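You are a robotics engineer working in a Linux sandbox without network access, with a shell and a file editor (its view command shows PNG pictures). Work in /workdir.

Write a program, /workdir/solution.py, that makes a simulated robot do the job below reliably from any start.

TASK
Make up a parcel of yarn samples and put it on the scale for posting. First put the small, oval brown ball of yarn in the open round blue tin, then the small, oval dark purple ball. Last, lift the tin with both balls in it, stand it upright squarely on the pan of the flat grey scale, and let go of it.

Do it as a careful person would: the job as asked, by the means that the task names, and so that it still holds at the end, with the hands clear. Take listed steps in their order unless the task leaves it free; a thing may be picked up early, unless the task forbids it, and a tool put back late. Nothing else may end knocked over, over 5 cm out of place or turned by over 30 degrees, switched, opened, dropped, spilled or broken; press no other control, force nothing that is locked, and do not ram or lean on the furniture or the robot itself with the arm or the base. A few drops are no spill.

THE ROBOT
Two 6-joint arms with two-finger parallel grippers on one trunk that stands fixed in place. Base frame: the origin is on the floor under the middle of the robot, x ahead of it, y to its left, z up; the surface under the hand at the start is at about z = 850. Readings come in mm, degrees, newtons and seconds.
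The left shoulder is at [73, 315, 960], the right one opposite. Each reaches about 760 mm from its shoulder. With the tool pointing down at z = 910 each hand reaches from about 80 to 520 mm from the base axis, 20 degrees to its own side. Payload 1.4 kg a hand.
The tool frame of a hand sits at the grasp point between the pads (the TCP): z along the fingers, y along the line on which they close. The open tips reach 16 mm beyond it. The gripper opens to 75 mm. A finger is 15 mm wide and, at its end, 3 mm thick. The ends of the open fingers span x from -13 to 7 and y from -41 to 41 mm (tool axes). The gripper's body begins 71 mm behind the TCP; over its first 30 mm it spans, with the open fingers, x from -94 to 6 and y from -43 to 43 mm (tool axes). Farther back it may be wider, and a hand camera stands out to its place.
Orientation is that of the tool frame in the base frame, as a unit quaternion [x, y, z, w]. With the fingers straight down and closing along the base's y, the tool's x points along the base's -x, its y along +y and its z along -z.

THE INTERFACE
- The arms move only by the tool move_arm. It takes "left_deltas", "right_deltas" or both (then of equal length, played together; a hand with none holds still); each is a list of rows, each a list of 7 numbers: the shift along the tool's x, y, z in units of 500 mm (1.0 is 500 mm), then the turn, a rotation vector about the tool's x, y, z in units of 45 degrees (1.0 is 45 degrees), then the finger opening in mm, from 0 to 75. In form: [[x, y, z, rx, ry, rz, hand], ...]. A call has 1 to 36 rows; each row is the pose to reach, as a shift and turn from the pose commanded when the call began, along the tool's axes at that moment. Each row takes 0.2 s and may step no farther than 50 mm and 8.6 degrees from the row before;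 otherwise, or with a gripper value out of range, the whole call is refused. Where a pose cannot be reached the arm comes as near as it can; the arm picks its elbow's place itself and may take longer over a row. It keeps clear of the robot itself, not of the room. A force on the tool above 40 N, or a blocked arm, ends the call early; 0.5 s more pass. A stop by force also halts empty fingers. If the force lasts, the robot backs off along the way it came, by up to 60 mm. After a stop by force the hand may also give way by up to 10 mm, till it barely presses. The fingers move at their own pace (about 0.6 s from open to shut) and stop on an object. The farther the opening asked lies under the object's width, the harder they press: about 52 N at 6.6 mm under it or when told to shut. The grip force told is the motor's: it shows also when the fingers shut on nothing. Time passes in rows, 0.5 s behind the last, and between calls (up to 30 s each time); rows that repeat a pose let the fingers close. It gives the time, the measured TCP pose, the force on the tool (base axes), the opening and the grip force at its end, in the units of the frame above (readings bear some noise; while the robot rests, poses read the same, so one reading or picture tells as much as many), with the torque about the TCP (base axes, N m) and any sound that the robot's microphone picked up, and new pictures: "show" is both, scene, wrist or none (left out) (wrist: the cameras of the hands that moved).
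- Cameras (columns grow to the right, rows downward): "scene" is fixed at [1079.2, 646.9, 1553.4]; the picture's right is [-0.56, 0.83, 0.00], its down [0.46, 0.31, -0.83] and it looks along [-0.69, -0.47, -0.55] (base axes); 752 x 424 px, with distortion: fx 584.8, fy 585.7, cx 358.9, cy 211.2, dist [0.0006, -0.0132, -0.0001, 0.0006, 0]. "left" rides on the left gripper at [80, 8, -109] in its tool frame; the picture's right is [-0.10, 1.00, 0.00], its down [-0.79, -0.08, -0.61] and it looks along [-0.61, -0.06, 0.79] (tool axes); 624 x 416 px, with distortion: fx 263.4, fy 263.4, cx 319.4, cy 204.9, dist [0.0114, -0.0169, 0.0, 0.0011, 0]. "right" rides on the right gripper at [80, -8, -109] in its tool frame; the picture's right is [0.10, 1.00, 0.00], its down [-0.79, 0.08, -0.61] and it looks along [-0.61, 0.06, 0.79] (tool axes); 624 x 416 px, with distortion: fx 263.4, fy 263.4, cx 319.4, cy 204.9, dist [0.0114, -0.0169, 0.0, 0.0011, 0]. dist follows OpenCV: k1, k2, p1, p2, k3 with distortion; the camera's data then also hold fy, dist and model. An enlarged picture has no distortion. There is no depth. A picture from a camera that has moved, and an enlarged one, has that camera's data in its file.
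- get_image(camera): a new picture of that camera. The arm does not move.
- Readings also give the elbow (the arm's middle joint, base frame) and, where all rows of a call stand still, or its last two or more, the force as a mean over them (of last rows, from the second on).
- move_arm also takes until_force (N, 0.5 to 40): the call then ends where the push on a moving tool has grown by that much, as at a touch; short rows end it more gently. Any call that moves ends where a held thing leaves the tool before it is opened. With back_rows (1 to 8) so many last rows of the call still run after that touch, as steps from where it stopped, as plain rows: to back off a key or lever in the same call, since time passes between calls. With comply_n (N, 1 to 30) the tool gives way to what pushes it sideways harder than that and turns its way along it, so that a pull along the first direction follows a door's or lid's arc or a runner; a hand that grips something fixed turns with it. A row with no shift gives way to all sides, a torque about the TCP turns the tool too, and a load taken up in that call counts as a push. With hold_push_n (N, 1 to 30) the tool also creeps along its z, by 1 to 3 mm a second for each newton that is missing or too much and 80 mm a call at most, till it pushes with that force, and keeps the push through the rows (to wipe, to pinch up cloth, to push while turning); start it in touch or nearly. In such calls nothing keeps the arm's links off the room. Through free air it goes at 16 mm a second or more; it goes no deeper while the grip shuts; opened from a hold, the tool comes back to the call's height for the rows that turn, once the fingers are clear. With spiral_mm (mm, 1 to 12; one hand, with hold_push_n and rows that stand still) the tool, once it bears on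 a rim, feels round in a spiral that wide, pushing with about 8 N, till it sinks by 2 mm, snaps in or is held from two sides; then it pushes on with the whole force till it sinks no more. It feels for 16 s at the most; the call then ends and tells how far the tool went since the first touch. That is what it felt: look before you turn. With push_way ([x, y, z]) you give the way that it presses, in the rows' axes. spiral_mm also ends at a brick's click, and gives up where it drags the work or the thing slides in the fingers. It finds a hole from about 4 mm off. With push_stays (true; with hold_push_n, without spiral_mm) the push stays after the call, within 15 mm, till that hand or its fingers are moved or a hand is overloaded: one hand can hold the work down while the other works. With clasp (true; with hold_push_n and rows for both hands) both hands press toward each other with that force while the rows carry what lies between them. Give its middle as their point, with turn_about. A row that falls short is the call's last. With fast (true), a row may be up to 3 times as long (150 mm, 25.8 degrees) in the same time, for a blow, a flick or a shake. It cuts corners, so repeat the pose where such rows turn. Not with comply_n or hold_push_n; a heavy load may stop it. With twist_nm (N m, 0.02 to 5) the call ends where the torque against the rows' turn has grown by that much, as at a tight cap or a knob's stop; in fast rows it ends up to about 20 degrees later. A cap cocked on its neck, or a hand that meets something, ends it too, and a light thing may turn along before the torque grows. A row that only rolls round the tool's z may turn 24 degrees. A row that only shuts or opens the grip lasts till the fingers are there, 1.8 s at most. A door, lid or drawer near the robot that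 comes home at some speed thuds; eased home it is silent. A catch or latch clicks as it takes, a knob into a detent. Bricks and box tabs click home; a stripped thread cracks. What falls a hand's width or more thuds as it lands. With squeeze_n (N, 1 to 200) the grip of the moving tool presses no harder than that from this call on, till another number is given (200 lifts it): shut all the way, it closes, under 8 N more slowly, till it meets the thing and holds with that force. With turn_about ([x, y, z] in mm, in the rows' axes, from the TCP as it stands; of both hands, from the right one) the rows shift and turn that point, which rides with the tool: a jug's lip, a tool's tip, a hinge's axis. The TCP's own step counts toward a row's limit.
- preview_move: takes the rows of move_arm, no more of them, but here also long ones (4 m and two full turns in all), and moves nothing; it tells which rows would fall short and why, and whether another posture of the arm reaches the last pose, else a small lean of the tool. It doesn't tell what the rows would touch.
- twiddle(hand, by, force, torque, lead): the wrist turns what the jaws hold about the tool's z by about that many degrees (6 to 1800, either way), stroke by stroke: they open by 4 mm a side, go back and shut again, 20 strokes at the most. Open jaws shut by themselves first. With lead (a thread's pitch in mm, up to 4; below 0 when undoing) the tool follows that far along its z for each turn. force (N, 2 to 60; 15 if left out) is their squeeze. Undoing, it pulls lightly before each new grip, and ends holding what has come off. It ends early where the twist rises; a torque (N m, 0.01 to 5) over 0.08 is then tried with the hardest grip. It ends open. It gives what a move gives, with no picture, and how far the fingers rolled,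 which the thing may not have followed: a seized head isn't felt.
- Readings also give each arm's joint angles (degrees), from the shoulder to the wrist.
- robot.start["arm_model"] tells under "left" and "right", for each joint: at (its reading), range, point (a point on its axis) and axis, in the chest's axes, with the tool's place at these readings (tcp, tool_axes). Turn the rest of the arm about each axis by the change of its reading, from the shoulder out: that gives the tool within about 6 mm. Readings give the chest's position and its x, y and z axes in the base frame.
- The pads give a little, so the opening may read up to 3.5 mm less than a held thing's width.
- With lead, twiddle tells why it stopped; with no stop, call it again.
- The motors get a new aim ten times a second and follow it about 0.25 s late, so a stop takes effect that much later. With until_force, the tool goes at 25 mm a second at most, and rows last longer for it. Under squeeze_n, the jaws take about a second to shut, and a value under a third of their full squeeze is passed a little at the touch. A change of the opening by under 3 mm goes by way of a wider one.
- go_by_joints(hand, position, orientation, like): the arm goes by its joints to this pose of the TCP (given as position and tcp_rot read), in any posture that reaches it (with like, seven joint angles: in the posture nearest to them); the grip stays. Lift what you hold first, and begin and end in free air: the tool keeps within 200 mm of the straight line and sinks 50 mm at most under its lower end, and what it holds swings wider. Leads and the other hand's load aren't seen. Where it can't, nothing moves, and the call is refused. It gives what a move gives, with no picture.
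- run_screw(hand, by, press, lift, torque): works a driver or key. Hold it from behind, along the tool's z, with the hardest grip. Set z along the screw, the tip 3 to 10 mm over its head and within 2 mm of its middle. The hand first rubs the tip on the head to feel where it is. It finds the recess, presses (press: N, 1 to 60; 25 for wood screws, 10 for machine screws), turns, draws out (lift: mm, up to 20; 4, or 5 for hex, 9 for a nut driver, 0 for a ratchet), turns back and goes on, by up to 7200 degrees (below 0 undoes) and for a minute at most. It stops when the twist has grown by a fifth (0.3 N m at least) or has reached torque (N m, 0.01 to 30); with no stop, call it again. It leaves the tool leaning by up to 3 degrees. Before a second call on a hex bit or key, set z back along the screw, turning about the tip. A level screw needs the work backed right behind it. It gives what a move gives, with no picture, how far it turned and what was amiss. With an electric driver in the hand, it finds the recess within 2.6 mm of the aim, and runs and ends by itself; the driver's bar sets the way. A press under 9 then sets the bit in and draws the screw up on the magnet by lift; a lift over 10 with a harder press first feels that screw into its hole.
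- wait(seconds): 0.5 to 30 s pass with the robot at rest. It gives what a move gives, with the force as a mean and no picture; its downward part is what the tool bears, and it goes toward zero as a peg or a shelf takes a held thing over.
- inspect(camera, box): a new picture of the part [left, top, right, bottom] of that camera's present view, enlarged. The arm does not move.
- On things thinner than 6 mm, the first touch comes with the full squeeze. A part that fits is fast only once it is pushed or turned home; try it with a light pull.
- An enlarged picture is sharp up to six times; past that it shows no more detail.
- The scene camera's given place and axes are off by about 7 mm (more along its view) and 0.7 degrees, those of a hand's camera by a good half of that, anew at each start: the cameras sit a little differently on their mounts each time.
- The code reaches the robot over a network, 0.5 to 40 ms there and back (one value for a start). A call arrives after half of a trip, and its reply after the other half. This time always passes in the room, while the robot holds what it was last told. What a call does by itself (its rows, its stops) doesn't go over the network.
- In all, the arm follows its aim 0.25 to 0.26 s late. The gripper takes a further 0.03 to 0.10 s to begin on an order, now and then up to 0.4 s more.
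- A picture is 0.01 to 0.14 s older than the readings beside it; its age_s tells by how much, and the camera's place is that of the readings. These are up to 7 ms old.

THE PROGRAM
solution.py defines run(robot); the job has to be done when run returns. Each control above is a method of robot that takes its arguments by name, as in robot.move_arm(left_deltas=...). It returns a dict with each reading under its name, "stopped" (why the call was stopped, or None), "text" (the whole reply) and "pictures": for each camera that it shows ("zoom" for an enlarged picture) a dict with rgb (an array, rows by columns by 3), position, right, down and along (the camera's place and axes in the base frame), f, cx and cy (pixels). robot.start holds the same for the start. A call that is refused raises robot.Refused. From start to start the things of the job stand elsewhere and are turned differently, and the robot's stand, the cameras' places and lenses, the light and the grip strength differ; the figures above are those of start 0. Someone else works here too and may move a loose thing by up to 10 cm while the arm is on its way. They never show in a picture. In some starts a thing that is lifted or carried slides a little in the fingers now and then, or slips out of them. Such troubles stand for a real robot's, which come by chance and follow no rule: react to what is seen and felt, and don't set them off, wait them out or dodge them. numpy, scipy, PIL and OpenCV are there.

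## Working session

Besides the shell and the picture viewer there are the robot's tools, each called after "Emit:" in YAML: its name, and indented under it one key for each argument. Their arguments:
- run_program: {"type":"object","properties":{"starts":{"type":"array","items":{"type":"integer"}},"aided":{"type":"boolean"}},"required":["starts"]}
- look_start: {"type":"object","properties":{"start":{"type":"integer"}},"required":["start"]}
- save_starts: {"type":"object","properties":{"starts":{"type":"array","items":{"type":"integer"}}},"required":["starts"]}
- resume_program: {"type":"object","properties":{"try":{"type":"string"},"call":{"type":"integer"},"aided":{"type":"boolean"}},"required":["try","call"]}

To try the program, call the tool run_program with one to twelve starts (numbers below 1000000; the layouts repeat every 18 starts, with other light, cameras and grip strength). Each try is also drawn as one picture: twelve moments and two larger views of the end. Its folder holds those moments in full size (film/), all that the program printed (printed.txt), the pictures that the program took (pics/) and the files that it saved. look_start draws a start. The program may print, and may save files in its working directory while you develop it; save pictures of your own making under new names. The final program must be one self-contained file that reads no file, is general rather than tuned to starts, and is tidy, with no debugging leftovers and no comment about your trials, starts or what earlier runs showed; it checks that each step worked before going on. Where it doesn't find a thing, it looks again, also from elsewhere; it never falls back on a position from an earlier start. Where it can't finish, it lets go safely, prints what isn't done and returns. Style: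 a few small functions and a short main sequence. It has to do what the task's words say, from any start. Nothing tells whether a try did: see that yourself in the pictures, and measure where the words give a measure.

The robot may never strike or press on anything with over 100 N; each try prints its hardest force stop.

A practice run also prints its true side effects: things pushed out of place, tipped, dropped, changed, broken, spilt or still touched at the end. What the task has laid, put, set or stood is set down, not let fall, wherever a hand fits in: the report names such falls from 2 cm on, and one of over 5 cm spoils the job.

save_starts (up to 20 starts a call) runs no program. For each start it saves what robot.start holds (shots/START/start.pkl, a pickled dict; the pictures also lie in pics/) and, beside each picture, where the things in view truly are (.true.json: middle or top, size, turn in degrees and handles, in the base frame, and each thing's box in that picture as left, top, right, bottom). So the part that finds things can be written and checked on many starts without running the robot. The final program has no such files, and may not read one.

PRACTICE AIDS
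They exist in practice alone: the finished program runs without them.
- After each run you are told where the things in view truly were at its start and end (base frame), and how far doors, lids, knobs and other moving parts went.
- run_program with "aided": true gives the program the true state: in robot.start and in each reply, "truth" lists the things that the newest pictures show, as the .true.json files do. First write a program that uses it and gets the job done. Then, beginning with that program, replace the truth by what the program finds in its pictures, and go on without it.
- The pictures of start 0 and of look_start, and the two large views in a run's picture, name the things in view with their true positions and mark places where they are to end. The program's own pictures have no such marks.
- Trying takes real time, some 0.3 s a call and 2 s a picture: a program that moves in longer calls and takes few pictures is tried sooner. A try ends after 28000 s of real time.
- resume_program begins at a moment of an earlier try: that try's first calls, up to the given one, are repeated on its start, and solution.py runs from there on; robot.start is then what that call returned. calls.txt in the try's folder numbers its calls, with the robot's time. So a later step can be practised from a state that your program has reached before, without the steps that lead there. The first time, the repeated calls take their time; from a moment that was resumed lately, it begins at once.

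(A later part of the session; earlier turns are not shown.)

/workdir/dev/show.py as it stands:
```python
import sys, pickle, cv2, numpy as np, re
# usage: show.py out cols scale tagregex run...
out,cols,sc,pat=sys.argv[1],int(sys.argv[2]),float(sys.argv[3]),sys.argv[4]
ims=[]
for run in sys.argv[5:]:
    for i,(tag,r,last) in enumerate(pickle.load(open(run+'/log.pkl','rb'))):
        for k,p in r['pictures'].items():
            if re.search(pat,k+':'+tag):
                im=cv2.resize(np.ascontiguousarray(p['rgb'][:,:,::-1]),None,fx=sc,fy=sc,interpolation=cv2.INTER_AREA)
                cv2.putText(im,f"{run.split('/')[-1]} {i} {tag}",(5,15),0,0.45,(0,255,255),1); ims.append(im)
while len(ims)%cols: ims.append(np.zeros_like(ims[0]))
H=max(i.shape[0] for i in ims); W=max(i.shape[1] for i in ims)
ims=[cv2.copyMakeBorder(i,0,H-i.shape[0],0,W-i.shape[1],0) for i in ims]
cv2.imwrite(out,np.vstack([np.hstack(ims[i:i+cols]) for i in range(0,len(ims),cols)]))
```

View /workdir/dev/a.png

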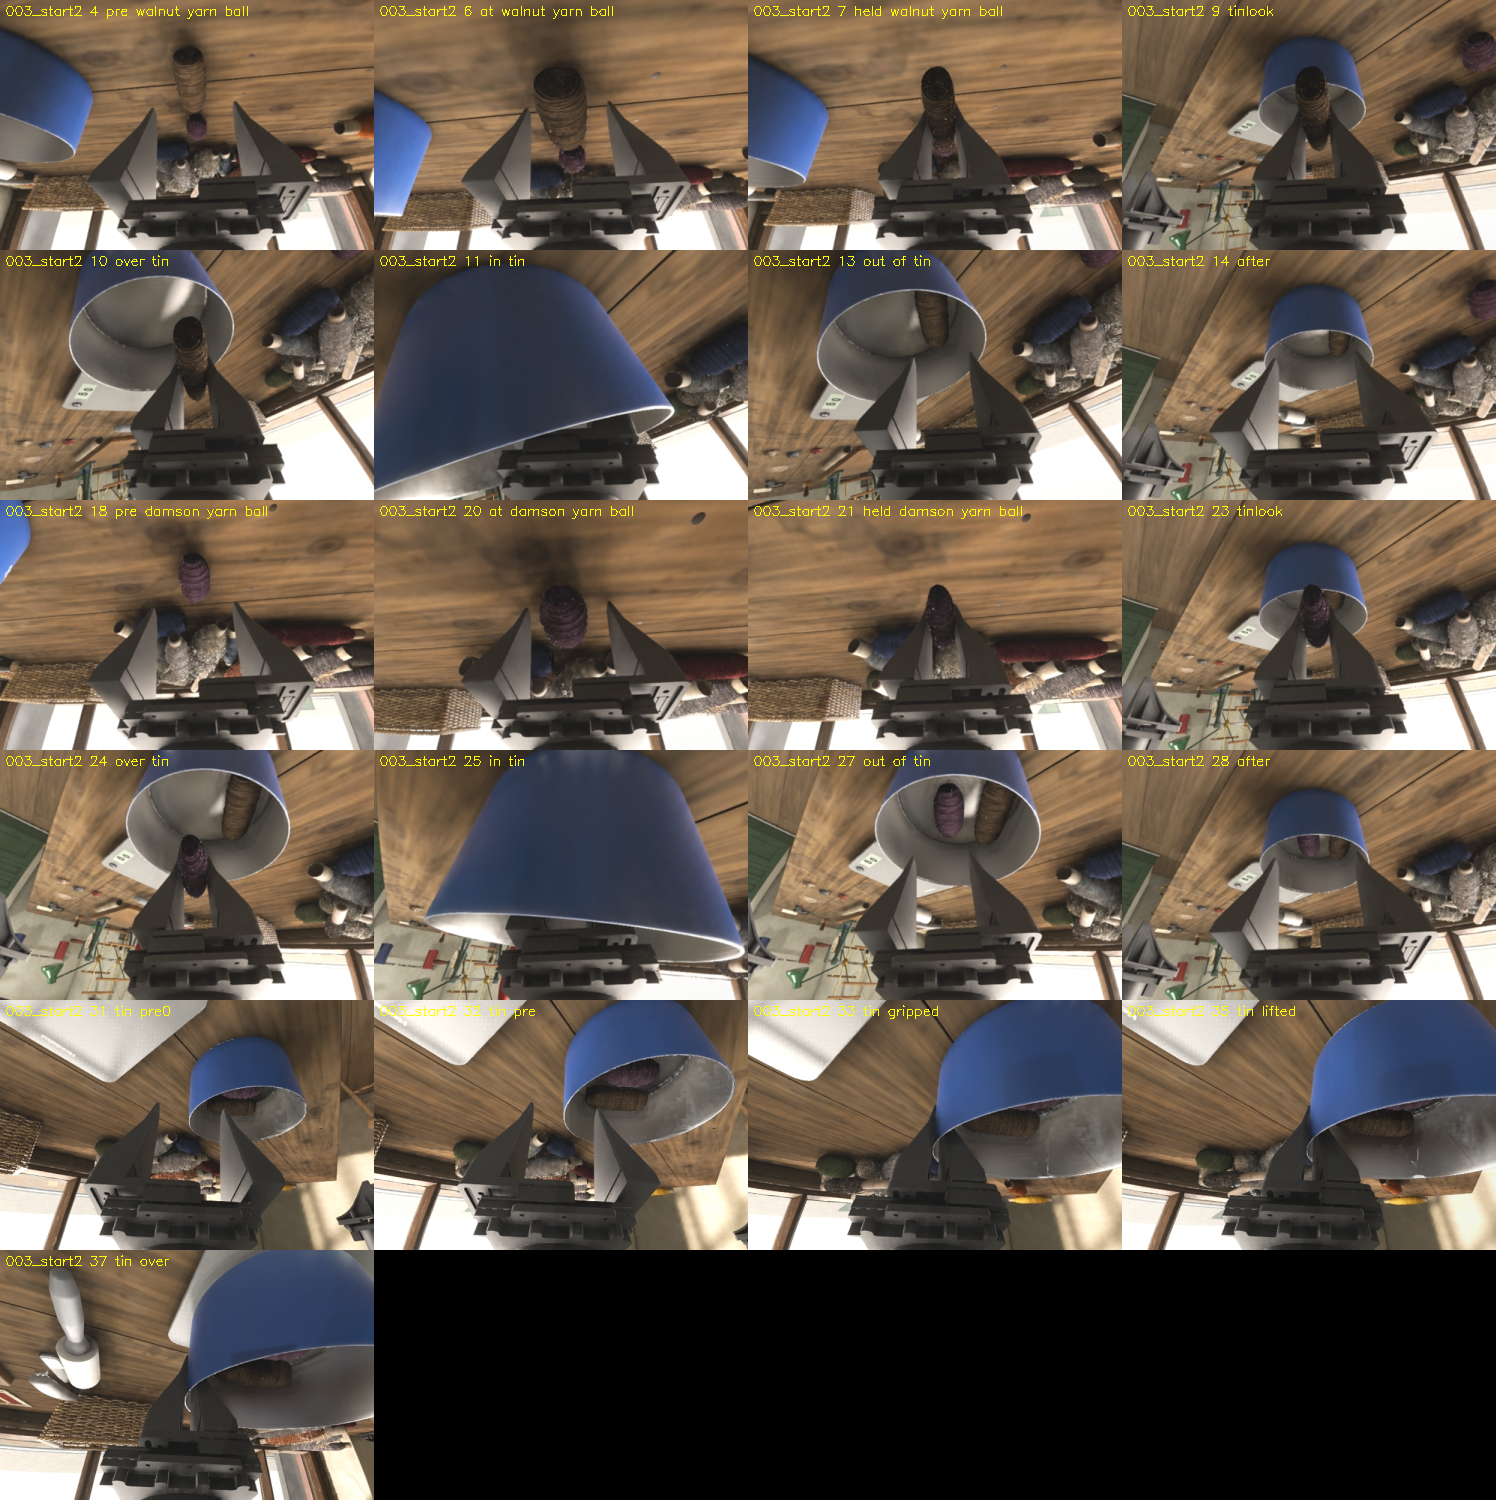

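Emit:
run_program:
  starts: [0,1,3,7,9,10,15,17]
  aided: true

```text
start 0: the program ran to its end; ended at 106 s after 111 calls; force stops 0; side effects: none; picture: runs/004_start0/film.png
truly, at the start (base frame, mm): walnut yarn ball middle [485.0, 300.0, 869.0], turned -90.0 degrees; sample tin middle [516.0, 82.0, 895.0], turned 136.0 degrees; damson yarn ball middle [603.0, 300.0, 869.0], turned -90.0 degrees; yarn scale pan top [558.0, -150.0, 868.0], turned -90.0 degrees; yarn scale tare button middle [454.0, -205.0, 869.0], slid to -0.0 (shut 0.0, open 2.0); yarn scale middle [540.0, -150.0, 859.0], turned -90.0 degrees; wad of wool waste middle [395.0, -505.0, 857.0], turned 10.0 degrees; wad of wool waste middle [450.0, -535.0, 857.0], turned -40.0 degrees; wad of wool waste middle [510.0, -515.0, 857.0], turned -90.0 degrees; lint roller middle [702.0, -349.0, 876.0], turned 0.0 degrees; lint roller drum middle [758.0, -349.0, 876.0], turned to -0.0 degrees (shut 0.0, open 360.0); rust yarn cop middle [635.0, 725.0, 876.0], turned 83.0 degrees; empty paper tube middle [600.0, -640.0, 864.0], turned 90.0 degrees
truly, at the end (base frame, mm): walnut yarn ball middle [584.0, -123.0, 891.0], turned -127.0 degrees; sample tin middle [561.0, -152.0, 913.0], turned 123.0 degrees; damson yarn ball middle [544.0, -171.0, 891.0], turned -123.0 degrees; yarn scale pan top [558.0, -150.0, 868.0], turned -90.0 degrees; wad of wool waste middle [395.0, -505.0, 857.0], turned 10.0 degrees; wad of wool waste middle [450.0, -535.0, 857.0], turned -40.0 degrees; yarn scale tare button middle [454.0, -205.0, 869.0], slid to -0.0 (shut 0.0, open 2.0); wad of wool waste middle [510.0, -515.0, 857.0], turned -90.0 degrees; yarn scale middle [540.0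, -150.0, 859.0], turned -90.0 degrees; lint roller middle [702.0, -349.0, 876.0], turned 0.0 degrees; empty paper tube middle [600.0, -640.0, 864.0], turned 90.0 degrees
truly, parts that move: yarn scale tare button slides from 0 (shut) to 2 (open) mm: -0 at the start, -0 to -0 on the way, -0 at the end; lint roller drum turns from 0 (shut) to 360 (open) degrees: -0 at the start, -0 to -0 on the way, -0 at the end; stapler arm turns from 0 (shut) to 9 (open) degrees: -0 at the start, -0 to -0 on the way, -0 at the end

start 1: the program ran to its end; ended at 101 s after 98 calls; force stops 0; side effects: none; picture: runs/004_start1/film.png
truly, at the start (base frame, mm): walnut yarn ball middle [485.0, 100.0, 869.0], turned -90.0 degrees; sample tin middle [468.0, -48.0, 895.0], turned 159.0 degrees; damson yarn ball middle [603.0, 100.0, 869.0], turned -90.0 degrees; yarn scale pan top [558.0, -350.0, 868.0], turned -90.0 degrees; yarn scale tare button middle [454.0, -405.0, 869.0], slid to -0.0 (shut 0.0, open 2.0); yarn scale middle [540.0, -350.0, 859.0], turned -90.0 degrees; rust yarn cop middle [635.0, 525.0, 876.0], turned 83.0 degrees; lint roller middle [702.0, -549.0, 876.0], turned 0.0 degrees; maroon yarn cop middle [799.0, 327.0, 873.0], turned -6.0 degrees; wad of wool waste middle [395.0, -705.0, 857.0], turned 10.0 degrees; navy yarn ball middle [706.0, 26.0, 873.0], turned -173.0 degrees; wad of wool waste middle [510.0, -715.0, 857.0], turned -90.0 degrees; lint roller drum middle [758.0, -549.0, 876.0], turned to -0.0 degrees (shut 0.0, open 360.0); wad of wool waste middle [450.0, -735.0, 857.0], turned -40.0 degrees
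truly, at the end (base frame, mm): walnut yarn ball middle [601.0, -330.0, 891.0], turned -166.0 degrees; sample tin middle [562.0, -344.0, 913.0], turned 117.0 degrees; damson yarn ball middle [553.0, -343.0, 891.0], turned -167.0 degrees; yarn scale tare button middle [454.0, -405.0, 869.0], slid to -0.0 (shut 0.0, open 2.0); yarn scale middle [540.0, -350.0, 859.0], turned -90.0 degrees; wad of wool waste middle [395.0, -705.0, 857.0], turned 10.0 degrees; wad of wool waste middle [450.0, -735.0, 857.0], turned -40.0 degrees; lint roller middle [702.0, -549.0, 876.0], turned 0.0 degrees; wad of wool waste middle [510.0, -715.0, 857.0], turned -90.0 degrees
truly, parts that move: yarn scale tare button slides from 0 (shut) to 2 (open) mm: -0 at the start, -0 to -0 on the way, -0 at the end; lint roller drum turns from 0 (shut) to 360 (open) degrees: -0 at the start, -0 to -0 on the way, -0 at the end; stapler arm turns from 0 (shut) to 9 (open) degrees: -0 at the start, -0 to -0 on the way, -0 at the end

start 3: the program ran to its end; ended at 105 s after 102 calls; force stops 0; side effects: none; picture: runs/004_start3/film.png
truly, at the start (base frame, mm): walnut yarn ball middle [585.0, 200.0, 869.0], turned -90.0 degrees; sample tin middle [509.0, 58.0, 895.0], turned 0.0 degrees; damson yarn ball middle [703.0, 200.0, 869.0], turned -90.0 degrees; yarn scale pan top [658.0, -250.0, 868.0], turned -90.0 degrees; yarn scale tare button middle [554.0, -305.0, 869.0], slid to -0.0 (shut 0.0, open 2.0); yarn scale middle [640.0, -250.0, 859.0], turned -90.0 degrees; wad of wool waste middle [495.0, -605.0, 857.0], turned 10.0 degrees; wad of wool waste middle [550.0, -635.0, 857.0], turned -40.0 degrees; wad of wool waste middle [610.0, -615.0, 857.0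], turned -90.0 degrees; lint roller middle [802.0, -449.0, 876.0], turned 0.0 degrees; navy yarn ball middle [806.0, 126.0, 873.0], turned -173.0 degrees
truly, at the end (base frame, mm): walnut yarn ball middle [665.0, -252.0, 891.0], turned -160.0 degrees; sample tin middle [634.0, -262.0, 913.0], turned -45.0 degrees; damson yarn ball middle [614.0, -264.0, 891.0], turned -167.0 degrees; yarn scale tare button middle [554.0, -305.0, 869.0], slid to -0.0 (shut 0.0, open 2.0); wad of wool waste middle [495.0, -605.0, 857.0], turned 10.0 degrees; wad of wool waste middle [550.0, -635.0, 857.0], turned -40.0 degrees; yarn scale middle [640.0, -250.0, 859.0], turned -90.0 degrees; wad of wool waste middle [610.0, -615.0, 857.0], turned -90.0 degrees
truly, parts that move: yarn scale tare button slides from 0 (shut) to 2 (open) mm: -0 at the start, -0 to -0 on the way, -0 at the end; stapler arm turns from 0 (shut) to 9 (open) degrees: -0 at the start, -0 to -0 on the way, -0 at the end; lint roller drum turns from 0 (shut) to 360 (open) degrees: -0 at the start, -0 to -0 on the way, -0 at the end

start 7: the program ran to its end; ended at 95 s after 94 calls; force stops 0; side effects: none; picture: runs/004_start7/film.png
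truly, at the start (base frame, mm): walnut yarn ball middle [435.0, 200.0, 869.0], turned -90.0 degrees; sample tin middle [480.0, -15.0, 895.0], turned -93.0 degrees; damson yarn ball middle [553.0, 200.0, 869.0], turned -90.0 degrees; yarn scale pan top [508.0, -250.0, 868.0], turned -90.0 degrees; yarn scale tare button middle [404.0, -305.0, 869.0], slid to -0.0 (shut 0.0, open 2.0); yarn scale middle [490.0, -250.0, 859.0], turned -90.0 degrees; wad of wool waste middle [345.0, -605.0, 857.0], turned 10.0 degrees; navy yarn ball middle [656.0, 126.0, 873.0], turned -173.0 degrees; lint roller middle [652.0, -449.0, 876.0], turned 0.0 degrees; wad of wool waste middle [400.0, -635.0, 857.0], turned -40.0 degrees; wad of wool waste middle [460.0, -615.0, 857.0], turned -90.0 degrees; rust yarn cop middle [585.0, 625.0, 876.0], turned 83.0 degrees; maroon yarn cop middle [749.0, 427.0, 873.0], turned -6.0 degrees; shaggy cream yarn cop middle [795.0, 198.0, 885.0], turned 74.0 degrees; silver marl yarn cop middle [788.0, 140.0, 914.0], turned 83.0 degrees; denim heather yarn cop middle [755.0, 85.0, 875.0], turned -70.0 degrees
truly, at the end (base frame, mm): walnut yarn ball middle [535.0, -241.0, 891.0], turned -144.0 degrees; sample tin middle [511.0, -248.0, 913.0], turned -117.0 degrees; damson yarn ball middle [475.0, -276.0, 892.0], turned -140.0 degrees; yarn scale pan top [508.0, -250.0, 868.0], turned -90.0 degrees; yarn scale tare button middle [404.0, -305.0, 869.0], slid to -0.0 (shut 0.0, open 2.0); yarn scale middle [490.0, -250.0, 859.0], turned -90.0 degrees; wad of wool waste middle [345.0, -605.0, 857.0], turned 10.0 degrees; wad of wool waste middle [400.0, -635.0, 857.0], turned -40.0 degrees; wad of wool waste middle [460.0, -615.0, 857.0],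 turned -90.0 degrees; lint roller middle [652.0, -449.0, 876.0], turned 0.0 degrees; rust yarn cop middle [585.0, 625.0, 876.0], turned 83.0 degrees; lint roller drum middle [708.0, -449.0, 876.0], turned to -0.0 degrees (shut 0.0, open 360.0)
truly, parts that move: yarn scale tare button slides from 0 (shut) to 2 (open) mm: -0 at the start, -0 to -0 on the way, -0 at the end; lint roller drum turns from 0 (shut) to 360 (open) degrees: -0 at the start, -0 to -0 on the way, -0 at the end; stapler arm turns from 0 (shut) to 9 (open) degrees: -0 at the start, -0 to -0 on the way, -0 at the end

start 9: the program ran to its end; ended at 102 s after 100 calls; force stops 0; side effects: none; picture: runs/004_start9/film.png
truly, at the start (base frame, mm): walnut yarn ball middle [435.0, 150.0, 869.0], turned -90.0 degrees; sample tin middle [500.0, -64.0, 895.0], turned -80.0 degrees; damson yarn ball middle [553.0, 150.0, 869.0], turned -90.0 degrees; yarn scale pan top [508.0, -300.0, 868.0], turned -90.0 degrees; yarn scale tare button middle [404.0, -355.0, 869.0], slid to -0.0 (shut 0.0, open 2.0); yarn scale middle [490.0, -300.0, 859.0], turned -90.0 degrees; rust yarn cop middle [585.0, 575.0, 876.0], turned 83.0 degrees; navy yarn ball middle [656.0, 76.0, 873.0], turned -173.0 degrees; maroon yarn cop middle [749.0, 377.0, 873.0], turned -6.0 degrees; lint roller middle [652.0, -499.0, 876.0], turned 0.0 degrees; shaggy cream yarn cop middle [795.0, 148.0, 885.0], turned 74.0 degrees; cornflower blue yarn cop middle [829.0, 225.0, 869.0], turned -87.0 degrees; silver marl yarn cop middle [788.0, 90.0, 914.0], turned 83.0 degrees; lint roller drum middle [708.0, -499.0, 876.0], turned to -0.0 degrees (shut 0.0, open 360.0)
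truly, at the end (base frame, mm): walnut yarn ball middle [550.0, -294.0, 891.0], turned -164.0 degrees; sample tin middle [510.0, -301.0, 913.0], turned -111.0 degrees; damson yarn ball middle [500.0, -315.0, 891.0], turned -159.0 degrees; yarn scale pan top [508.0, -300.0, 868.0], turned -90.0 degrees; yarn scale tare button middle [404.0, -355.0, 869.0], slid to -0.0 (shut 0.0, open 2.0); yarn scale middle [490.0, -300.0, 859.0], turned -90.0 degrees; wad of wool waste middle [345.0, -655.0, 857.0], turned 10.0 degrees; wad of wool waste middle [400.0, -685.0, 857.0], turned -40.0 degrees; lint roller middle [652.0, -499.0, 876.0], turned 0.0 degrees; wad of wool waste middle [460.0, -665.0, 857.0], turned -90.0 degrees; rust yarn cop middle [585.0, 575.0, 876.0], turned 83.0 degrees; lint roller drum middle [708.0, -499.0, 876.0], turned to -0.0 degrees (shut 0.0, open 360.0)
truly, parts that move: yarn scale tare button slides from 0 (shut) to 2 (open) mm: -0 at the start, -0 to -0 on the way, -0 at the end; lint roller drum turns from 0 (shut) to 360 (open) degrees: -0 at the start, -0 to -0 on the way, -0 at the end; stapler arm turns from 0 (shut) to 9 (open) degrees: -0 at the start, -0 to -0 on the way, -0 at the end

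start 10: the program ran to its end; ended at 102 s after 102 calls; force stops 0; side effects: sample tin was let fall 3 cm into its place; picture: runs/004_start10/film.png
truly, at the start (base frame, mm): walnut yarn ball middle [585.0, 200.0, 869.0], turned -90.0 degrees; sample tin middle [499.0, -3.0, 895.0], turned 95.0 degrees; damson yarn ball middle [703.0, 200.0, 869.0], turned -90.0 degrees; yarn scale pan top [658.0, -250.0, 868.0], turned -90.0 degrees; yarn scale tare button middle [554.0, -305.0, 869.0], slid to -0.0 (shut 0.0, open 2.0); yarn scale middle [640.0, -250.0, 859.0], turned -90.0 degrees; wad of wool waste middle [495.0, -605.0, 857.0], turned 10.0 degrees; wad of wool waste middle [550.0, -635.0, 857.0], turned -40.0 degrees; wad of wool waste middle [610.0, -615.0, 857.0], turned -90.0 degrees; lint roller middle [802.0, -449.0, 876.0], turned 0.0 degrees; navy yarn ball middle [806.0, 126.0, 873.0], turned -173.0 degrees
truly, at the end (base frame, mm): walnut yarn ball middle [618.0, -137.0, 886.0], turned -160.0 degrees; sample tin middle [576.0, -149.0, 911.0], turned 61.0 degrees; damson yarn ball middle [561.0, -149.0, 888.0], turned 154.0 degrees; yarn scale pan top [658.0, -250.0, 868.0], turned -90.0 degrees; wad of wool waste middle [495.0, -605.0, 857.0], turned 10.0 degrees; wad of wool waste middle [550.0, -635.0, 857.0], turned -40.0 degrees; yarn scale middle [640.0, -250.0, 859.0], turned -90.0 degrees; wad of wool waste middle [610.0, -615.0, 857.0], turned -90.0 degrees
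truly, parts that move: yarn scale tare button slides from 0 (shut) to 2 (open) mm: -0 at the start, -0 to -0 on the way, -0 at the end; lint roller drum turns from 0 (shut) to 360 (open) degrees: -0 at the start, -0 to -0 on the way, -0 at the end; stapler arm turns from 0 (shut) to 9 (open) degrees: -0 at the start, -0 to -0 on the way, -0 at the end

start 15: the program ran to its end; ended at 98 s after 98 calls; force stops 0; side effects: none; picture: runs/004_start15/film.png
truly, at the start (base frame, mm): walnut yarn ball middle [435.0, 250.0, 869.0], turned -90.0 degrees; sample tin middle [516.0, 96.0, 895.0], turned 3.0 degrees; damson yarn ball middle [553.0, 250.0, 869.0], turned -90.0 degrees; yarn scale pan top [508.0, -200.0, 868.0], turned -90.0 degrees; yarn scale tare button middle [404.0, -255.0, 869.0], slid to -0.0 (shut 0.0, open 2.0); yarn scale middle [490.0, -200.0, 859.0], turned -90.0 degrees; wad of wool waste middle [400.0, -585.0, 857.0], turned -40.0 degrees; wad of wool waste middle [460.0, -565.0, 857.0], turned -90.0 degrees; navy yarn ball middle [656.0, 176.0, 873.0], turned -173.0 degrees
truly, at the end (base frame, mm): walnut yarn ball middle [546.0, -180.0, 891.0], turned -139.0 degrees; sample tin middle [515.0, -199.0, 913.0], turned -23.0 degrees; damson yarn ball middle [496.0, -219.0, 891.0], turned -128.0 degrees; yarn scale pan top [508.0, -200.0, 868.0], turned -90.0 degrees; yarn scale tare button middle [404.0, -255.0, 869.0], slid to -0.0 (shut 0.0, open 2.0); wad of wool waste middle [345.0, -555.0, 857.0], turned 10.0 degrees; wad of wool waste middle [400.0, -585.0, 857.0], turned -40.0 degrees; wad of wool waste middle [460.0, -565.0, 857.0], turned -90.0 degrees; yarn scale middle [490.0, -200.0, 859.0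], turned -90.0 degrees; lint roller middle [652.0, -399.0, 876.0], turned 0.0 degrees; empty paper tube middle [550.0, -690.0, 864.0], turned 90.0 degrees; rust yarn cop middle [585.0, 675.0, 876.0], turned 83.0 degrees; lint roller drum middle [708.0, -399.0, 876.0], turned to -0.0 degrees (shut 0.0, open 360.0); navy yarn ball middle [656.0, 176.0, 873.0], turned -173.0 degrees
truly, parts that move: yarn scale tare button slides from 0 (shut) to 2 (open) mm: -0 at the start, -0 to -0 on the way, -0 at the end; lint roller drum turns from 0 (shut) to 360 (open) degrees: -0 at the start, -0 to -0 on the way, -0 at the end; stapler arm turns from 0 (shut) to 9 (open) degrees: -0 at the start, -0 to -0 on the way, -0 at the end

start 17: the program ran to its end; ended at 130 s after 169 calls; force stops 0; side effects: ball damson is still touched; sample tin is still touched; picture: runs/004_start17/film.png
truly, at the start (base frame, mm): walnut yarn ball middle [585.0, 200.0, 869.0], turned -90.0 degrees; sample tin middle [524.0, 34.0, 895.0], turned 7.0 degrees; damson yarn ball middle [703.0, 200.0, 869.0], turned -90.0 degrees; yarn scale pan top [658.0, -250.0, 868.0], turned -90.0 degrees; yarn scale tare button middle [554.0, -305.0, 869.0], slid to -0.0 (shut 0.0, open 2.0); yarn scale middle [640.0, -250.0, 859.0], turned -90.0 degrees; lint roller middle [802.0, -449.0, 876.0], turned 0.0 degrees; navy yarn ball middle [806.0, 126.0, 873.0], turned -173.0 degrees
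truly, at the end (base frame, mm): walnut yarn ball middle [-32.0, 156.0, 965.0], turned 174.0 degrees; sample tin middle [-30.0, 188.0, 986.0], turned -72.0 degrees; damson yarn ball middle [152.0, 177.0, 875.0], turned -175.0 degrees; yarn scale pan top [658.0, -250.0, 868.0], turned -90.0 degrees; yarn scale tare button middle [554.0, -305.0, 869.0], slid to -0.0 (shut 0.0, open 2.0); yarn scale middle [640.0, -250.0, 859.0], turned -90.0 degrees
truly, parts that move: yarn scale tare button slides from 0 (shut) to 2 (open) mm: -0 at the start, -0 to -0 on the way, -0 at the end; lint roller drum turns from 0 (shut) to 360 (open) degrees: -0 at the start, -0 to -0 on the way, -0 at the end; stapler arm turns from 0 (shut) to 9 (open) degrees: -0 at the start, -0 to -0 on the way, -0 at the end
```

```bash
cd /workdir; for s in 17; do echo == $s; grep -v 'yarn ball \[.*->' runs/004_start$s/full.txt | sed 's/ F \[[^]]*\]//' | cut -c1-230 | head -48; done; for s in 10 3; do echo == $s;  sed -n '/tin tilt/,$p' runs/004_start$s/full.txt | grep -v 'yarn ball \[.*->' | sed 's/ F \[[^]]*\]//' | cut -c1-250; done; grep -E 'TRUTH (pre|tinlook sample|over tin sample|tin pre|find|zoom|at|tin2| .*yarn scale)' runs/004_*/full.txt | cut -c1-170
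```

```text
== 17
1.7 left -> [399. 300. 946.] err [-2.4 -0.2 -3.9] [ 0.   0.9 -0.1] w 75.0 0.2  
4.2 left -> [ 295.  386. 1000.] err [3.8 1.5 1.2] [ 0.  -0.8  0.1] w 75.0 0.1  
5.8 right -> [ 398. -298.  944.] err [-2.7  1.  -5.4] [-0.1  0.9  0.1] w 75.1 0.1  
8.3 right -> [ 295. -386. 1000.] err [ 4.  -2.9  4. ] [-0.4 -0.9 -0.1] w 75.1 0.0  
walnut yarn ball [585. 200. 869.] -1.7763568394002505e-15 25
13.4 left -> [555. 200. 947.] err [-1.6  0.   6.1] [-0.4 -0.8  0.3] w 75.0 0.1  
16.0 left -> [585. 200. 874.] err [-5.1 -2.2  0. ] [ 0.   0.5 -0.2] w 75.0 0.0  
16.9 left -> [585. 200. 874.] err [ 2.9 -1.4  0.3] [ 0.  -0.3 -0.1] w 75.0 0.1  
grip 23.0 47.6 None [588.0, 198.7, 874.3]
20.4 left -> [564. 200. 929.] err [  2.5   1.3 -11.8] [ 0.2  0.8 -0.2] w 23.0 47.7  
22.2 left -> [551. 204. 990.] err [-1.  -1.   0.6] [0.5 0.1 0.3] w 23.0 48.4  
25.0 left -> [446.  79. 995.] err [-0.2  1.3  0.2] [ 0.1 -0.5 -0.2] w 23.0 48.1  
put tilt 25
26.8 left -> [520.  57. 985.] err [-0.7  1.2  4.9] [-0.9  0.4  0.1] w 23.0 47.8  
27.8 left -> [520.  57. 985.] err [-1.  -1.3 -5.2] [ 0.7  0.6 -0.2] w 23.0 48.0  
30.8 left -> [543.  58. 882.] err [ 1.5 -0.9 11.5] [-0.3 -1.4  0.4] w 23.0 48.0  
31.9 left -> [543.  58. 882.] err [-0.8 -1.1  0.2] [-0.3 -0.3 -0.2] w 23.0 47.7  
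grip 52.0 0.0 None [544.6, 59.1, 884.2]
36.1 left -> [520.  57. 990.] err [ 3.7  1.6 -0.8] [-0.3  0.1 -0.4] w 52.0 0.3  
37.9 left -> [ 446.   79. 1000.] err [-0.8 -3.  -4.9] [ 0.7  1.  -0.4] w 75.0 0.0  
damson yarn ball [703. 200. 869.] 5.329070518200751e-15 45
42.2 left -> [654. 200. 933.] err [ -7.9 -11.8   9.1] [-1.8  0.2 -2.1] w 75.0 0.0  
   TRUTH pre damson yarn ball sample tin [524.  34. 895.] -> [590. 108. 895.] -21.0 0
45.0 left -> [703. 200. 874.] err [ 9.1  4.5 35.1] [ 0.1 -4.   0.8] w 75.0 0.1  
46.6 left -> [703. 200. 874.] err [10.1  3.5 33.1] [ 0.1 -3.8  0.7] w 75.0 0.2  
   TRUTH at damson yarn ball sample tin [590. 108. 895.] -> [652. 133. 895.] -26.0 0
grip 8.4 49.9 None [721.4, 204.4, 910.1]
49.5 left -> [668. 200. 919.] err [27.1  5.  -9.1] [-0.4 -4.7  2.2] w 8.3 50.5  
   TRUTH held damson yarn ball sample tin [652. 133. 895.] -> [690. 129. 895.] 15.0 0
grip 75.1 0.1 None [679.7, 193.2, 905.2]
damson yarn ball [699. 235. 873.] -2.000000000000007 45
52.7 left -> [650. 237. 933.] err [-12.6   1.8 -41.9] [0.8 7.5 1. ] w 75.2 0.0  
   TRUTH pre damson yarn ball sample tin [689. 129. 895.] -> [656. 145. 895.] 6.0 0
damson yarn ball [708. 242. 869.] -4.999999999999963 45
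54.4 left -> [659. 246. 933.] err [-13.5   7.4 -23. ] [ 1.2  5.  -0.3] w 75.2 0.0  
   TRUTH pre damson yarn ball sample tin [656. 145. 895.] -> [651. 151. 895.] 3.0 0
56.9 left -> [708. 242. 874.] err [-2.9  2.3 25. ] [ 0.  -1.4 -0.6] w 75.2 0.0  
58.2 left -> [708. 242. 874.] err [ 6.2 -1.5 24.5] [-0.3 -2.  -0.7] w 75.2 0.0  
   TRUTH at damson yarn ball sample tin [651. 151. 895.] -> [661. 153. 895.] 0.0 0
grip 37.0 46.3 None [724.4, 236.8, 903.8]
61.2 left -> [673. 245. 919.] err [ 11.8  -0.7 -13.4] [-0.3 -1.2  0.7] w 36.9 45.7  
   TRUTH held damson yarn ball sample tin [661. 153. 895.] -> [667. 152. 898.] 23.0 2
64.7 left -> [558. 256. 990.] err [-16.1   8.1 -30.2] [ 4.   9.  -0.6] w 35.4 49.6  
66.2 left -> [580. 173. 995.] err [-8.6 26.5  8.1] [ 1.6 -1.6  2.1] w 35.4 49.4  ["left hand out of reach, approached as far as the arm can: row 5 (row 5: the arm can't take that pose from this posture; short by 7.0 mm and 1.0 deg
   TRUTH tinlook sample tin [667. 152. 898.] -> [524. 121. 974.] 14.0 27
69.1 left -> [439. 153. 995.] err [ 0.8  1.6 -1.7] [ 0.4  1.2 -0.1] w 35.4 48.9  
   TRUTH tinlook sample tin [523. 121. 975.] -> [393.  83. 988.] 4.0 25
71.5 left -> [318. 132. 995.] err [-2.6 -0.2 -1.5] [ 0.2 -0.3 -0.2] w 35.4 48.9  
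== 10
tin tilt 35
77.3 right -> [ 508. -115.  990.] err [-2.8 -1.6  6. ] [ 0.3 -0.4 -0.5] w 60.1 0.1  
78.9 right -> [540. -79. 963.] err [ 0.1 -0.4  4.9] [-0.2 -0.4  0.8] w 60.1 0.0  
79.8 right -> [540. -79. 963.] err [-1.4  1.5 -4.5] [ 0.1  0.3 -0. ] w 60.1 0.0  
81.8 right -> [560. -55. 918.] err [-2.7 -1.  -1.3] [0.1 0.7 0.2] w 60.1 0.0  
82.7 right -> [560. -55. 918.] err [-0.3 -0.4 -0.5] [-0.2 -0.  -0.2] w 60.1 0.1  
grip 4.4 55.7 None [562.2, -53.7, 918.2]
   TRUTH tin gripped sample tin [499.  -2. 895.] -> [504.   0. 895.] 92.0 0
86.1 right -> [560. -55. 963.] err [ -2.4  -5.5 -20.1] [-2.6  2.1 -0.3] w 4.4 56.1  
87.4 right -> [560. -55. 963.] err [ -0.3  -2.9 -16. ] [-1.4  1.4 -0.2] w 4.4 56.0  
   TRUTH tin lifted sample tin [504.   0. 895.] -> [500.  -4. 922.] 92.0 3
reach False
90.9 right -> [ 685. -326.  963.] err [-55.  119.    0.6] [ 0.8 -0.3 12.7] w 4.4 55.6  ["right hand out of reach, approached as far as the arm can: row 14 (row 14: the arm can't take that pose from this posture; short by 9.0 mm and 1.0 degrees)"]
92.0 right -> [ 685. -326.  963.] err [-53.9 109.6   0.9] [ 0.9 -0.2 11.9] w 4.4 55.7  ["right hand out of reach, approached as far as the arm can: row 3 (row 3: the arm can't take that pose from this posture; short by 13.0 mm and 1.0 degrees)"]
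   TRUTH tin over sample tin [500.  -4. 922.] -> [ 589. -145.  941.] 75.0 1
off [  69. -105.  -73.] (array([ 589., -145.,  941.]), 75.0, 1)
93.7 right -> [ 700. -322.  932.] err [-66.6 100.1  29.6] [ 1.  -0.2 10.9] w 4.4 55.8  ["right hand out of reach, approached as far as the arm can: row 5 (row 5: the arm can't take that pose from this posture; short by 5.0 mm and 0.0 degrees)"]
   TRUTH tin down sample tin [ 589. -145.  941.] -> [ 592. -148.  939.] 74.0 2
grip 40.3 0.0 None [637.9, -215.8, 964.0]
96.2 right -> [ 663. -335.  989.] err [-22.4 115.1 -20.9] [ 3.3 -2.3 10.8] w 40.3 0.7  ["right hand out of reach, approached as far as the arm can: row 3 (row 3: the arm can't take that pose from this posture; short by 7.0 mm and 1.0 degrees)"]
101.7 right -> [ 295. -386. 1000.] err [ 1.5 -0.1  2.4] [ 0.2 -1.  -0.3] w 74.8 0.0  
   TRUTH end sample tin [ 592. -148.  939.] -> [ 576. -149.  911.] 61.0 12
== 3
tin tilt 45
77.1 right -> [527. -54. 990.] err [-11.1 -12.6  -7.1] [-0.8  2.1 -1.6] w 60.1 0.0  ['right hand out of reach, approached as far as the arm can: row 24 (row 24: joint 4 at its end (1 is at the shoulder); short by 6.0 mm and 1.0 degrees)']
78.8 right -> [551. -21. 957.] err [ 5.   3.8 20.2] [ 1.3 -3.8  0.3] w 60.1 0.0  
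80.0 right -> [551. -21. 957.] err [-2.1  1.4 -5.8] [-0.3  1.   0.3] w 60.1 0.1  
81.9 right -> [574.  10. 918.] err [-2.6 -2.5 -3.6] [-0.3  1.3  0.1] w 60.1 0.1  
82.9 right -> [574.  10. 918.] err [ 1.9  1.6 -0.5] [ 0.1 -0.4 -0.2] w 60.1 0.1  
grip 4.4 54.3 None [576.7, 11.2, 920.6]
86.2 right -> [574.  10. 963.] err [ -6.5  -6.7 -29.6] [-3.7  2.7  0.2] w 4.1 53.5  
87.7 right -> [574.  10. 963.] err [ -2.   -4.7 -17.2] [-2.3  1.1  0.1] w 4.1 54.4  
   TRUTH tin lifted sample tin [507.  59. 896.] -> [502.  54. 914.] -2.0 5
reach True
94.5 right -> [ 685. -326.  963.] err [ -6.3  10.8 -18.7] [3.5 2.3 0.2] w 3.2 53.9  
95.6 right -> [ 685. -326.  963.] err [ 2.5 -0.2 11.2] [ 0.6 -2.7 -0.3] w 3.2 54.6  
   TRUTH tin over sample tin [502.  54. 914.] -> [ 652. -251.  943.] -34.0 6
off [  6.   1. -74.] (array([ 652., -251.,  942.]), -34.0, 6)
96.6 right -> [ 694. -325.  941.] err [-8.  -1.6 23.5] [ 0.5 -1.3 -0.5] w 3.2 53.9  ['right hand out of reach, approached as far as the arm can: row 2 (row 2: the arm is stretched; short by 4.0 mm and 1.0 degrees)']
   TRUTH tin down sample tin [ 652. -251.  942.] -> [ 648. -252.  933.] -34.0 5
grip 40.1 0.1 None [693.3, -324.9, 981.9]
99.7 right -> [ 647. -342.  991.] err [ 2.3  0.7 27. ] [ 0.2 -4.4 -0.1] w 40.1 0.0  
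104.8 right -> [ 295. -386. 1000.] err [ 2.5 -2.4  1.5] [0.4 1.7 0.6] w 75.0 0.0  ['heard: click']
   TRUTH end sample tin [ 648. -252.  933.] -> [ 634. -262.  913.] -45.0 0
runs/004_start0/full.txt:   TRUTH tin pre walnut yarn ball [536. 117. 874.] -> [537. 139. 873.] -110.0 90
runs/004_start0/full.txt:   TRUTH tin pre sample tin [516.  82. 895.] -> [522. 104. 895.] 143.0 0
runs/004_start0/full.txt:   TRUTH tin pre damson yarn ball [507.  64. 874.] -> [515.  82. 873.] -107.0 90
runs/004_start17/full.txt:   TRUTH pre damson yarn ball walnut yarn ball [542.  65. 874.] -> [615. 125. 873.] -149.0 90
runs/004_start17/full.txt:   TRUTH pre damson yarn ball sample tin [524.  34. 895.] -> [590. 108. 895.] -21.0 0
runs/004_start17/full.txt:   TRUTH at damson yarn ball walnut yarn ball [615. 125. 873.] -> [677. 147. 873.] -154.0 90
runs/004_start17/full.txt:   TRUTH at damson yarn ball sample tin [590. 108. 895.] -> [652. 133. 895.] -26.0 0
runs/004_start17/full.txt:   TRUTH at damson yarn ball damson yarn ball [703. 200. 869.] -> [707. 223. 869.] 82.0 90
runs/004_start17/full.txt:   TRUTH find damson yarn ball walnut yarn ball [699. 156. 873.] -> [693. 131. 873.] -107.0 90
runs/004_start17/full.txt:   TRUTH find damson yarn ball damson yarn ball [708. 230. 869.] -> [699. 235. 873.] 88.0 65
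runs/004_start17/full.txt:   TRUTH pre damson yarn ball walnut yarn ball [693. 131. 873.] -> [661. 145. 873.] -115.0 90
runs/004_start17/full.txt:   TRUTH pre damson yarn ball sample tin [689. 129. 895.] -> [656. 145. 895.] 6.0 0
runs/004_start17/full.txt:   TRUTH pre damson yarn ball damson yarn ball [699. 235. 873.] -> [708. 242. 869.] 85.0 90
runs/004_start17/full.txt:   TRUTH pre damson yarn ball walnut yarn ball [661. 145. 873.] -> [655. 150. 873.] -118.0 90
runs/004_start17/full.txt:   TRUTH pre damson yarn ball sample tin [656. 145. 895.] -> [651. 151. 895.] 3.0 0
runs/004_start17/full.txt:   TRUTH at damson yarn ball walnut yarn ball [655. 150. 873.] -> [666. 152. 873.] -121.0 90
runs/004_start17/full.txt:   TRUTH at damson yarn ball sample tin [651. 151. 895.] -> [661. 153. 895.] 0.0 0
runs/004_start17/full.txt:   TRUTH tinlook sample tin [667. 152. 898.] -> [524. 121. 974.] 14.0 27
runs/004_start17/full.txt:   TRUTH tinlook sample tin [523. 121. 975.] -> [393.  83. 988.] 4.0 25
runs/004_start17/full.txt:   TRUTH tinlook sample tin [393.  83. 988.] -> [255.  74. 987.] -8.0 24
runs/004_start17/full.txt:   TRUTH over tin sample tin [255.  74. 987.] -> [315.  22. 995.] -10.0 28
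runs/004_start17/full.txt:   TRUTH tinlook sample tin [315.  22. 995.] -> [183.  50. 991.] -22.0 24
runs/004_start17/full.txt:   TRUTH tinlook sample tin [183.  50. 991.] -> [ 68. 114. 988.] -39.0 23
runs/004_start17/full.txt:   TRUTH tinlook sample tin [ 68. 114. 988.] -> [  -5.  177. 1008.] -62.0 11
runs/004_start17/full.txt:   TRUTH over tin sample tin [  -5.  177. 1008.] -> [ -11.  177. 1005.] -63.0 9
```

```bash
cd /workdir; python3 dev/show.py dev/a.png 3 0.6 '^(left:(after|pre dam|at dam)|zoom:(after|zoom dam))' runs/004_start17;  python3 -c "
import cv2; a=cv2.imread('dev/a.png'); cv2.imwrite('dev/a.png',a[:510])"; sed -n '/tin tilt/,$p' runs/004_start0/full.txt | grep -v 'yarn ball \[.*->' | cut -c1-250 | head -14; grep -n '42.2 left' runs/004_start17/full.txt; ls runs/004_start17/film
```

```text
tin tilt 50
75.0 right -> [536. -30. 990.] err [-21.8 -34.1   9.6] [-0.1  0.2 -7.2] F [2.1, 0.8, 1.2] w 59.9 0.0  ['right hand out of reach, approached as far as the arm can: row 22 (row 22: joint 4 at its end (1 is at the shoulder); short by 15.0 mm and 2.0 deg
76.9 right -> [558.   1. 953.] err [  1.3  -4.7 -11. ] [-1.8  1.1 -0.4] F [5.5, 2.1, 1.1] w 59.9 0.1  
77.9 right -> [558.   1. 953.] err [  1.1  -4.1 -10.3] [-0.8  0.3 -0.6] F [5.5, 1.4, -0.6] w 59.9 0.0  
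   TRUTH tin pre sample tin [516.  82. 895.] -> [522. 104. 895.] 143.0 0
tin tilt 50
79.2 right -> [545.  -8. 990.] err [ 2.2 11.1  0.1] [11.6 -7.   0.5] F [0.7, -0.2, 1.9] w 60.1 0.0  ["right hand out of reach, approached as far as the arm can: row 3 (row 3: the arm can't take that pose from this posture; short by 4.0 mm and 2.0 deg
80.6 right -> [566.  24. 953.] err [ -0.4  -0.5 -13.7] [-1.3  0.8  0.1] F [3.8, 1.7, 0.0] w 60.1 0.0  
81.5 right -> [566.  24. 953.] err [-1.8 -0.1 -2.1] [-0.2  0.1  0.1] F [4.4, 1.7, 0.4] w 60.1 0.0  
83.4 right -> [589.  59. 918.] err [ 1.  -0.8 17. ] [ 0.9 -1.   0.4] F [-6.8, -3.9, -1.2] w 60.1 0.2  
84.6 right -> [589.  59. 918.] err [0.4 0.8 1.7] [ 0.3 -0.1  0.2] F [-3.7, -2.1, -0.1] w 60.1 0.0  
grip 6.9 52.1 None [589.1, 62.0, 917.0]
   TRUTH tin gripped sample tin [522. 104. 895.] -> [519.  99. 895.] 148.0 0
87.9 right -> [589.  59. 963.] err [ -6.4  -7.2 -30.2] [-3.4  3.4 -0.2] F [-6.7, -3.4, -4.4] w 6.9 52.2  
27:42.2 left -> [654. 200. 933.] err [ -7.9 -11.8   9.1] [-1.8  0.2 -2.1] F [-2.9, -1.6, 1.4] w 75.0 0.0  
00_0s.png
01_8s.png
02_20s.png
03_38s.png
04_51s.png
05_53s.png
06_66s.png
07_74s.png
08_79s.png
09_93s.png
10_109s.png
11_130s.png
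```

View /workdir/dev/a.png

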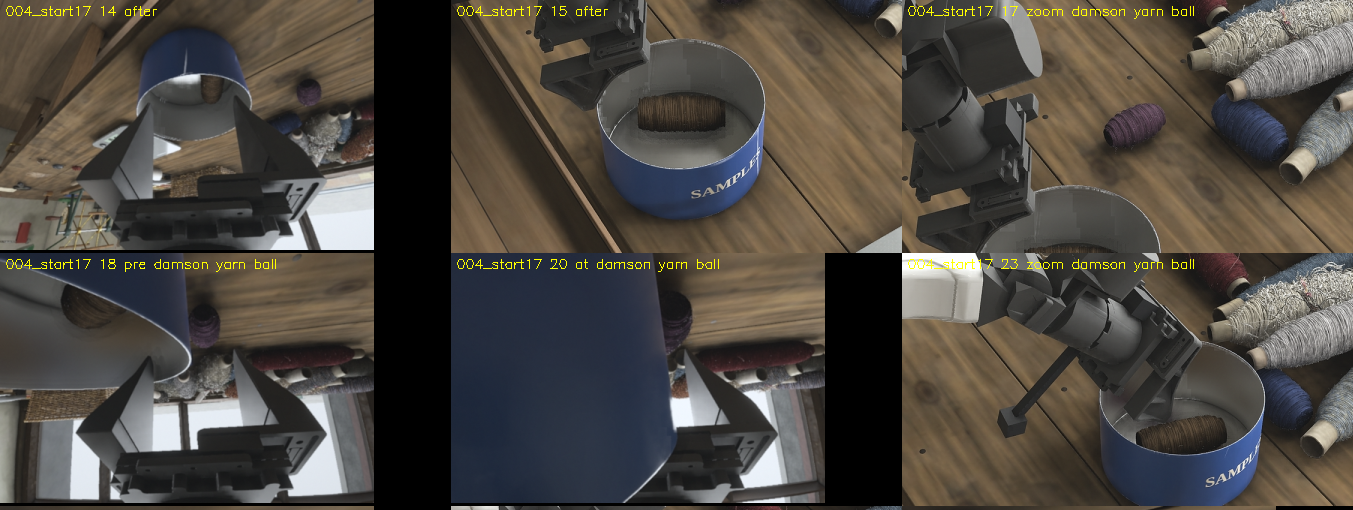

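```bash
cd /workdir; python3 dev/show.py dev/a.png 4 0.5 '^zoom:(scale|zoom waln|prez waln)' runs/004_start{0,1,3,7,9,10,15,17}
```

```text
(no output)
```

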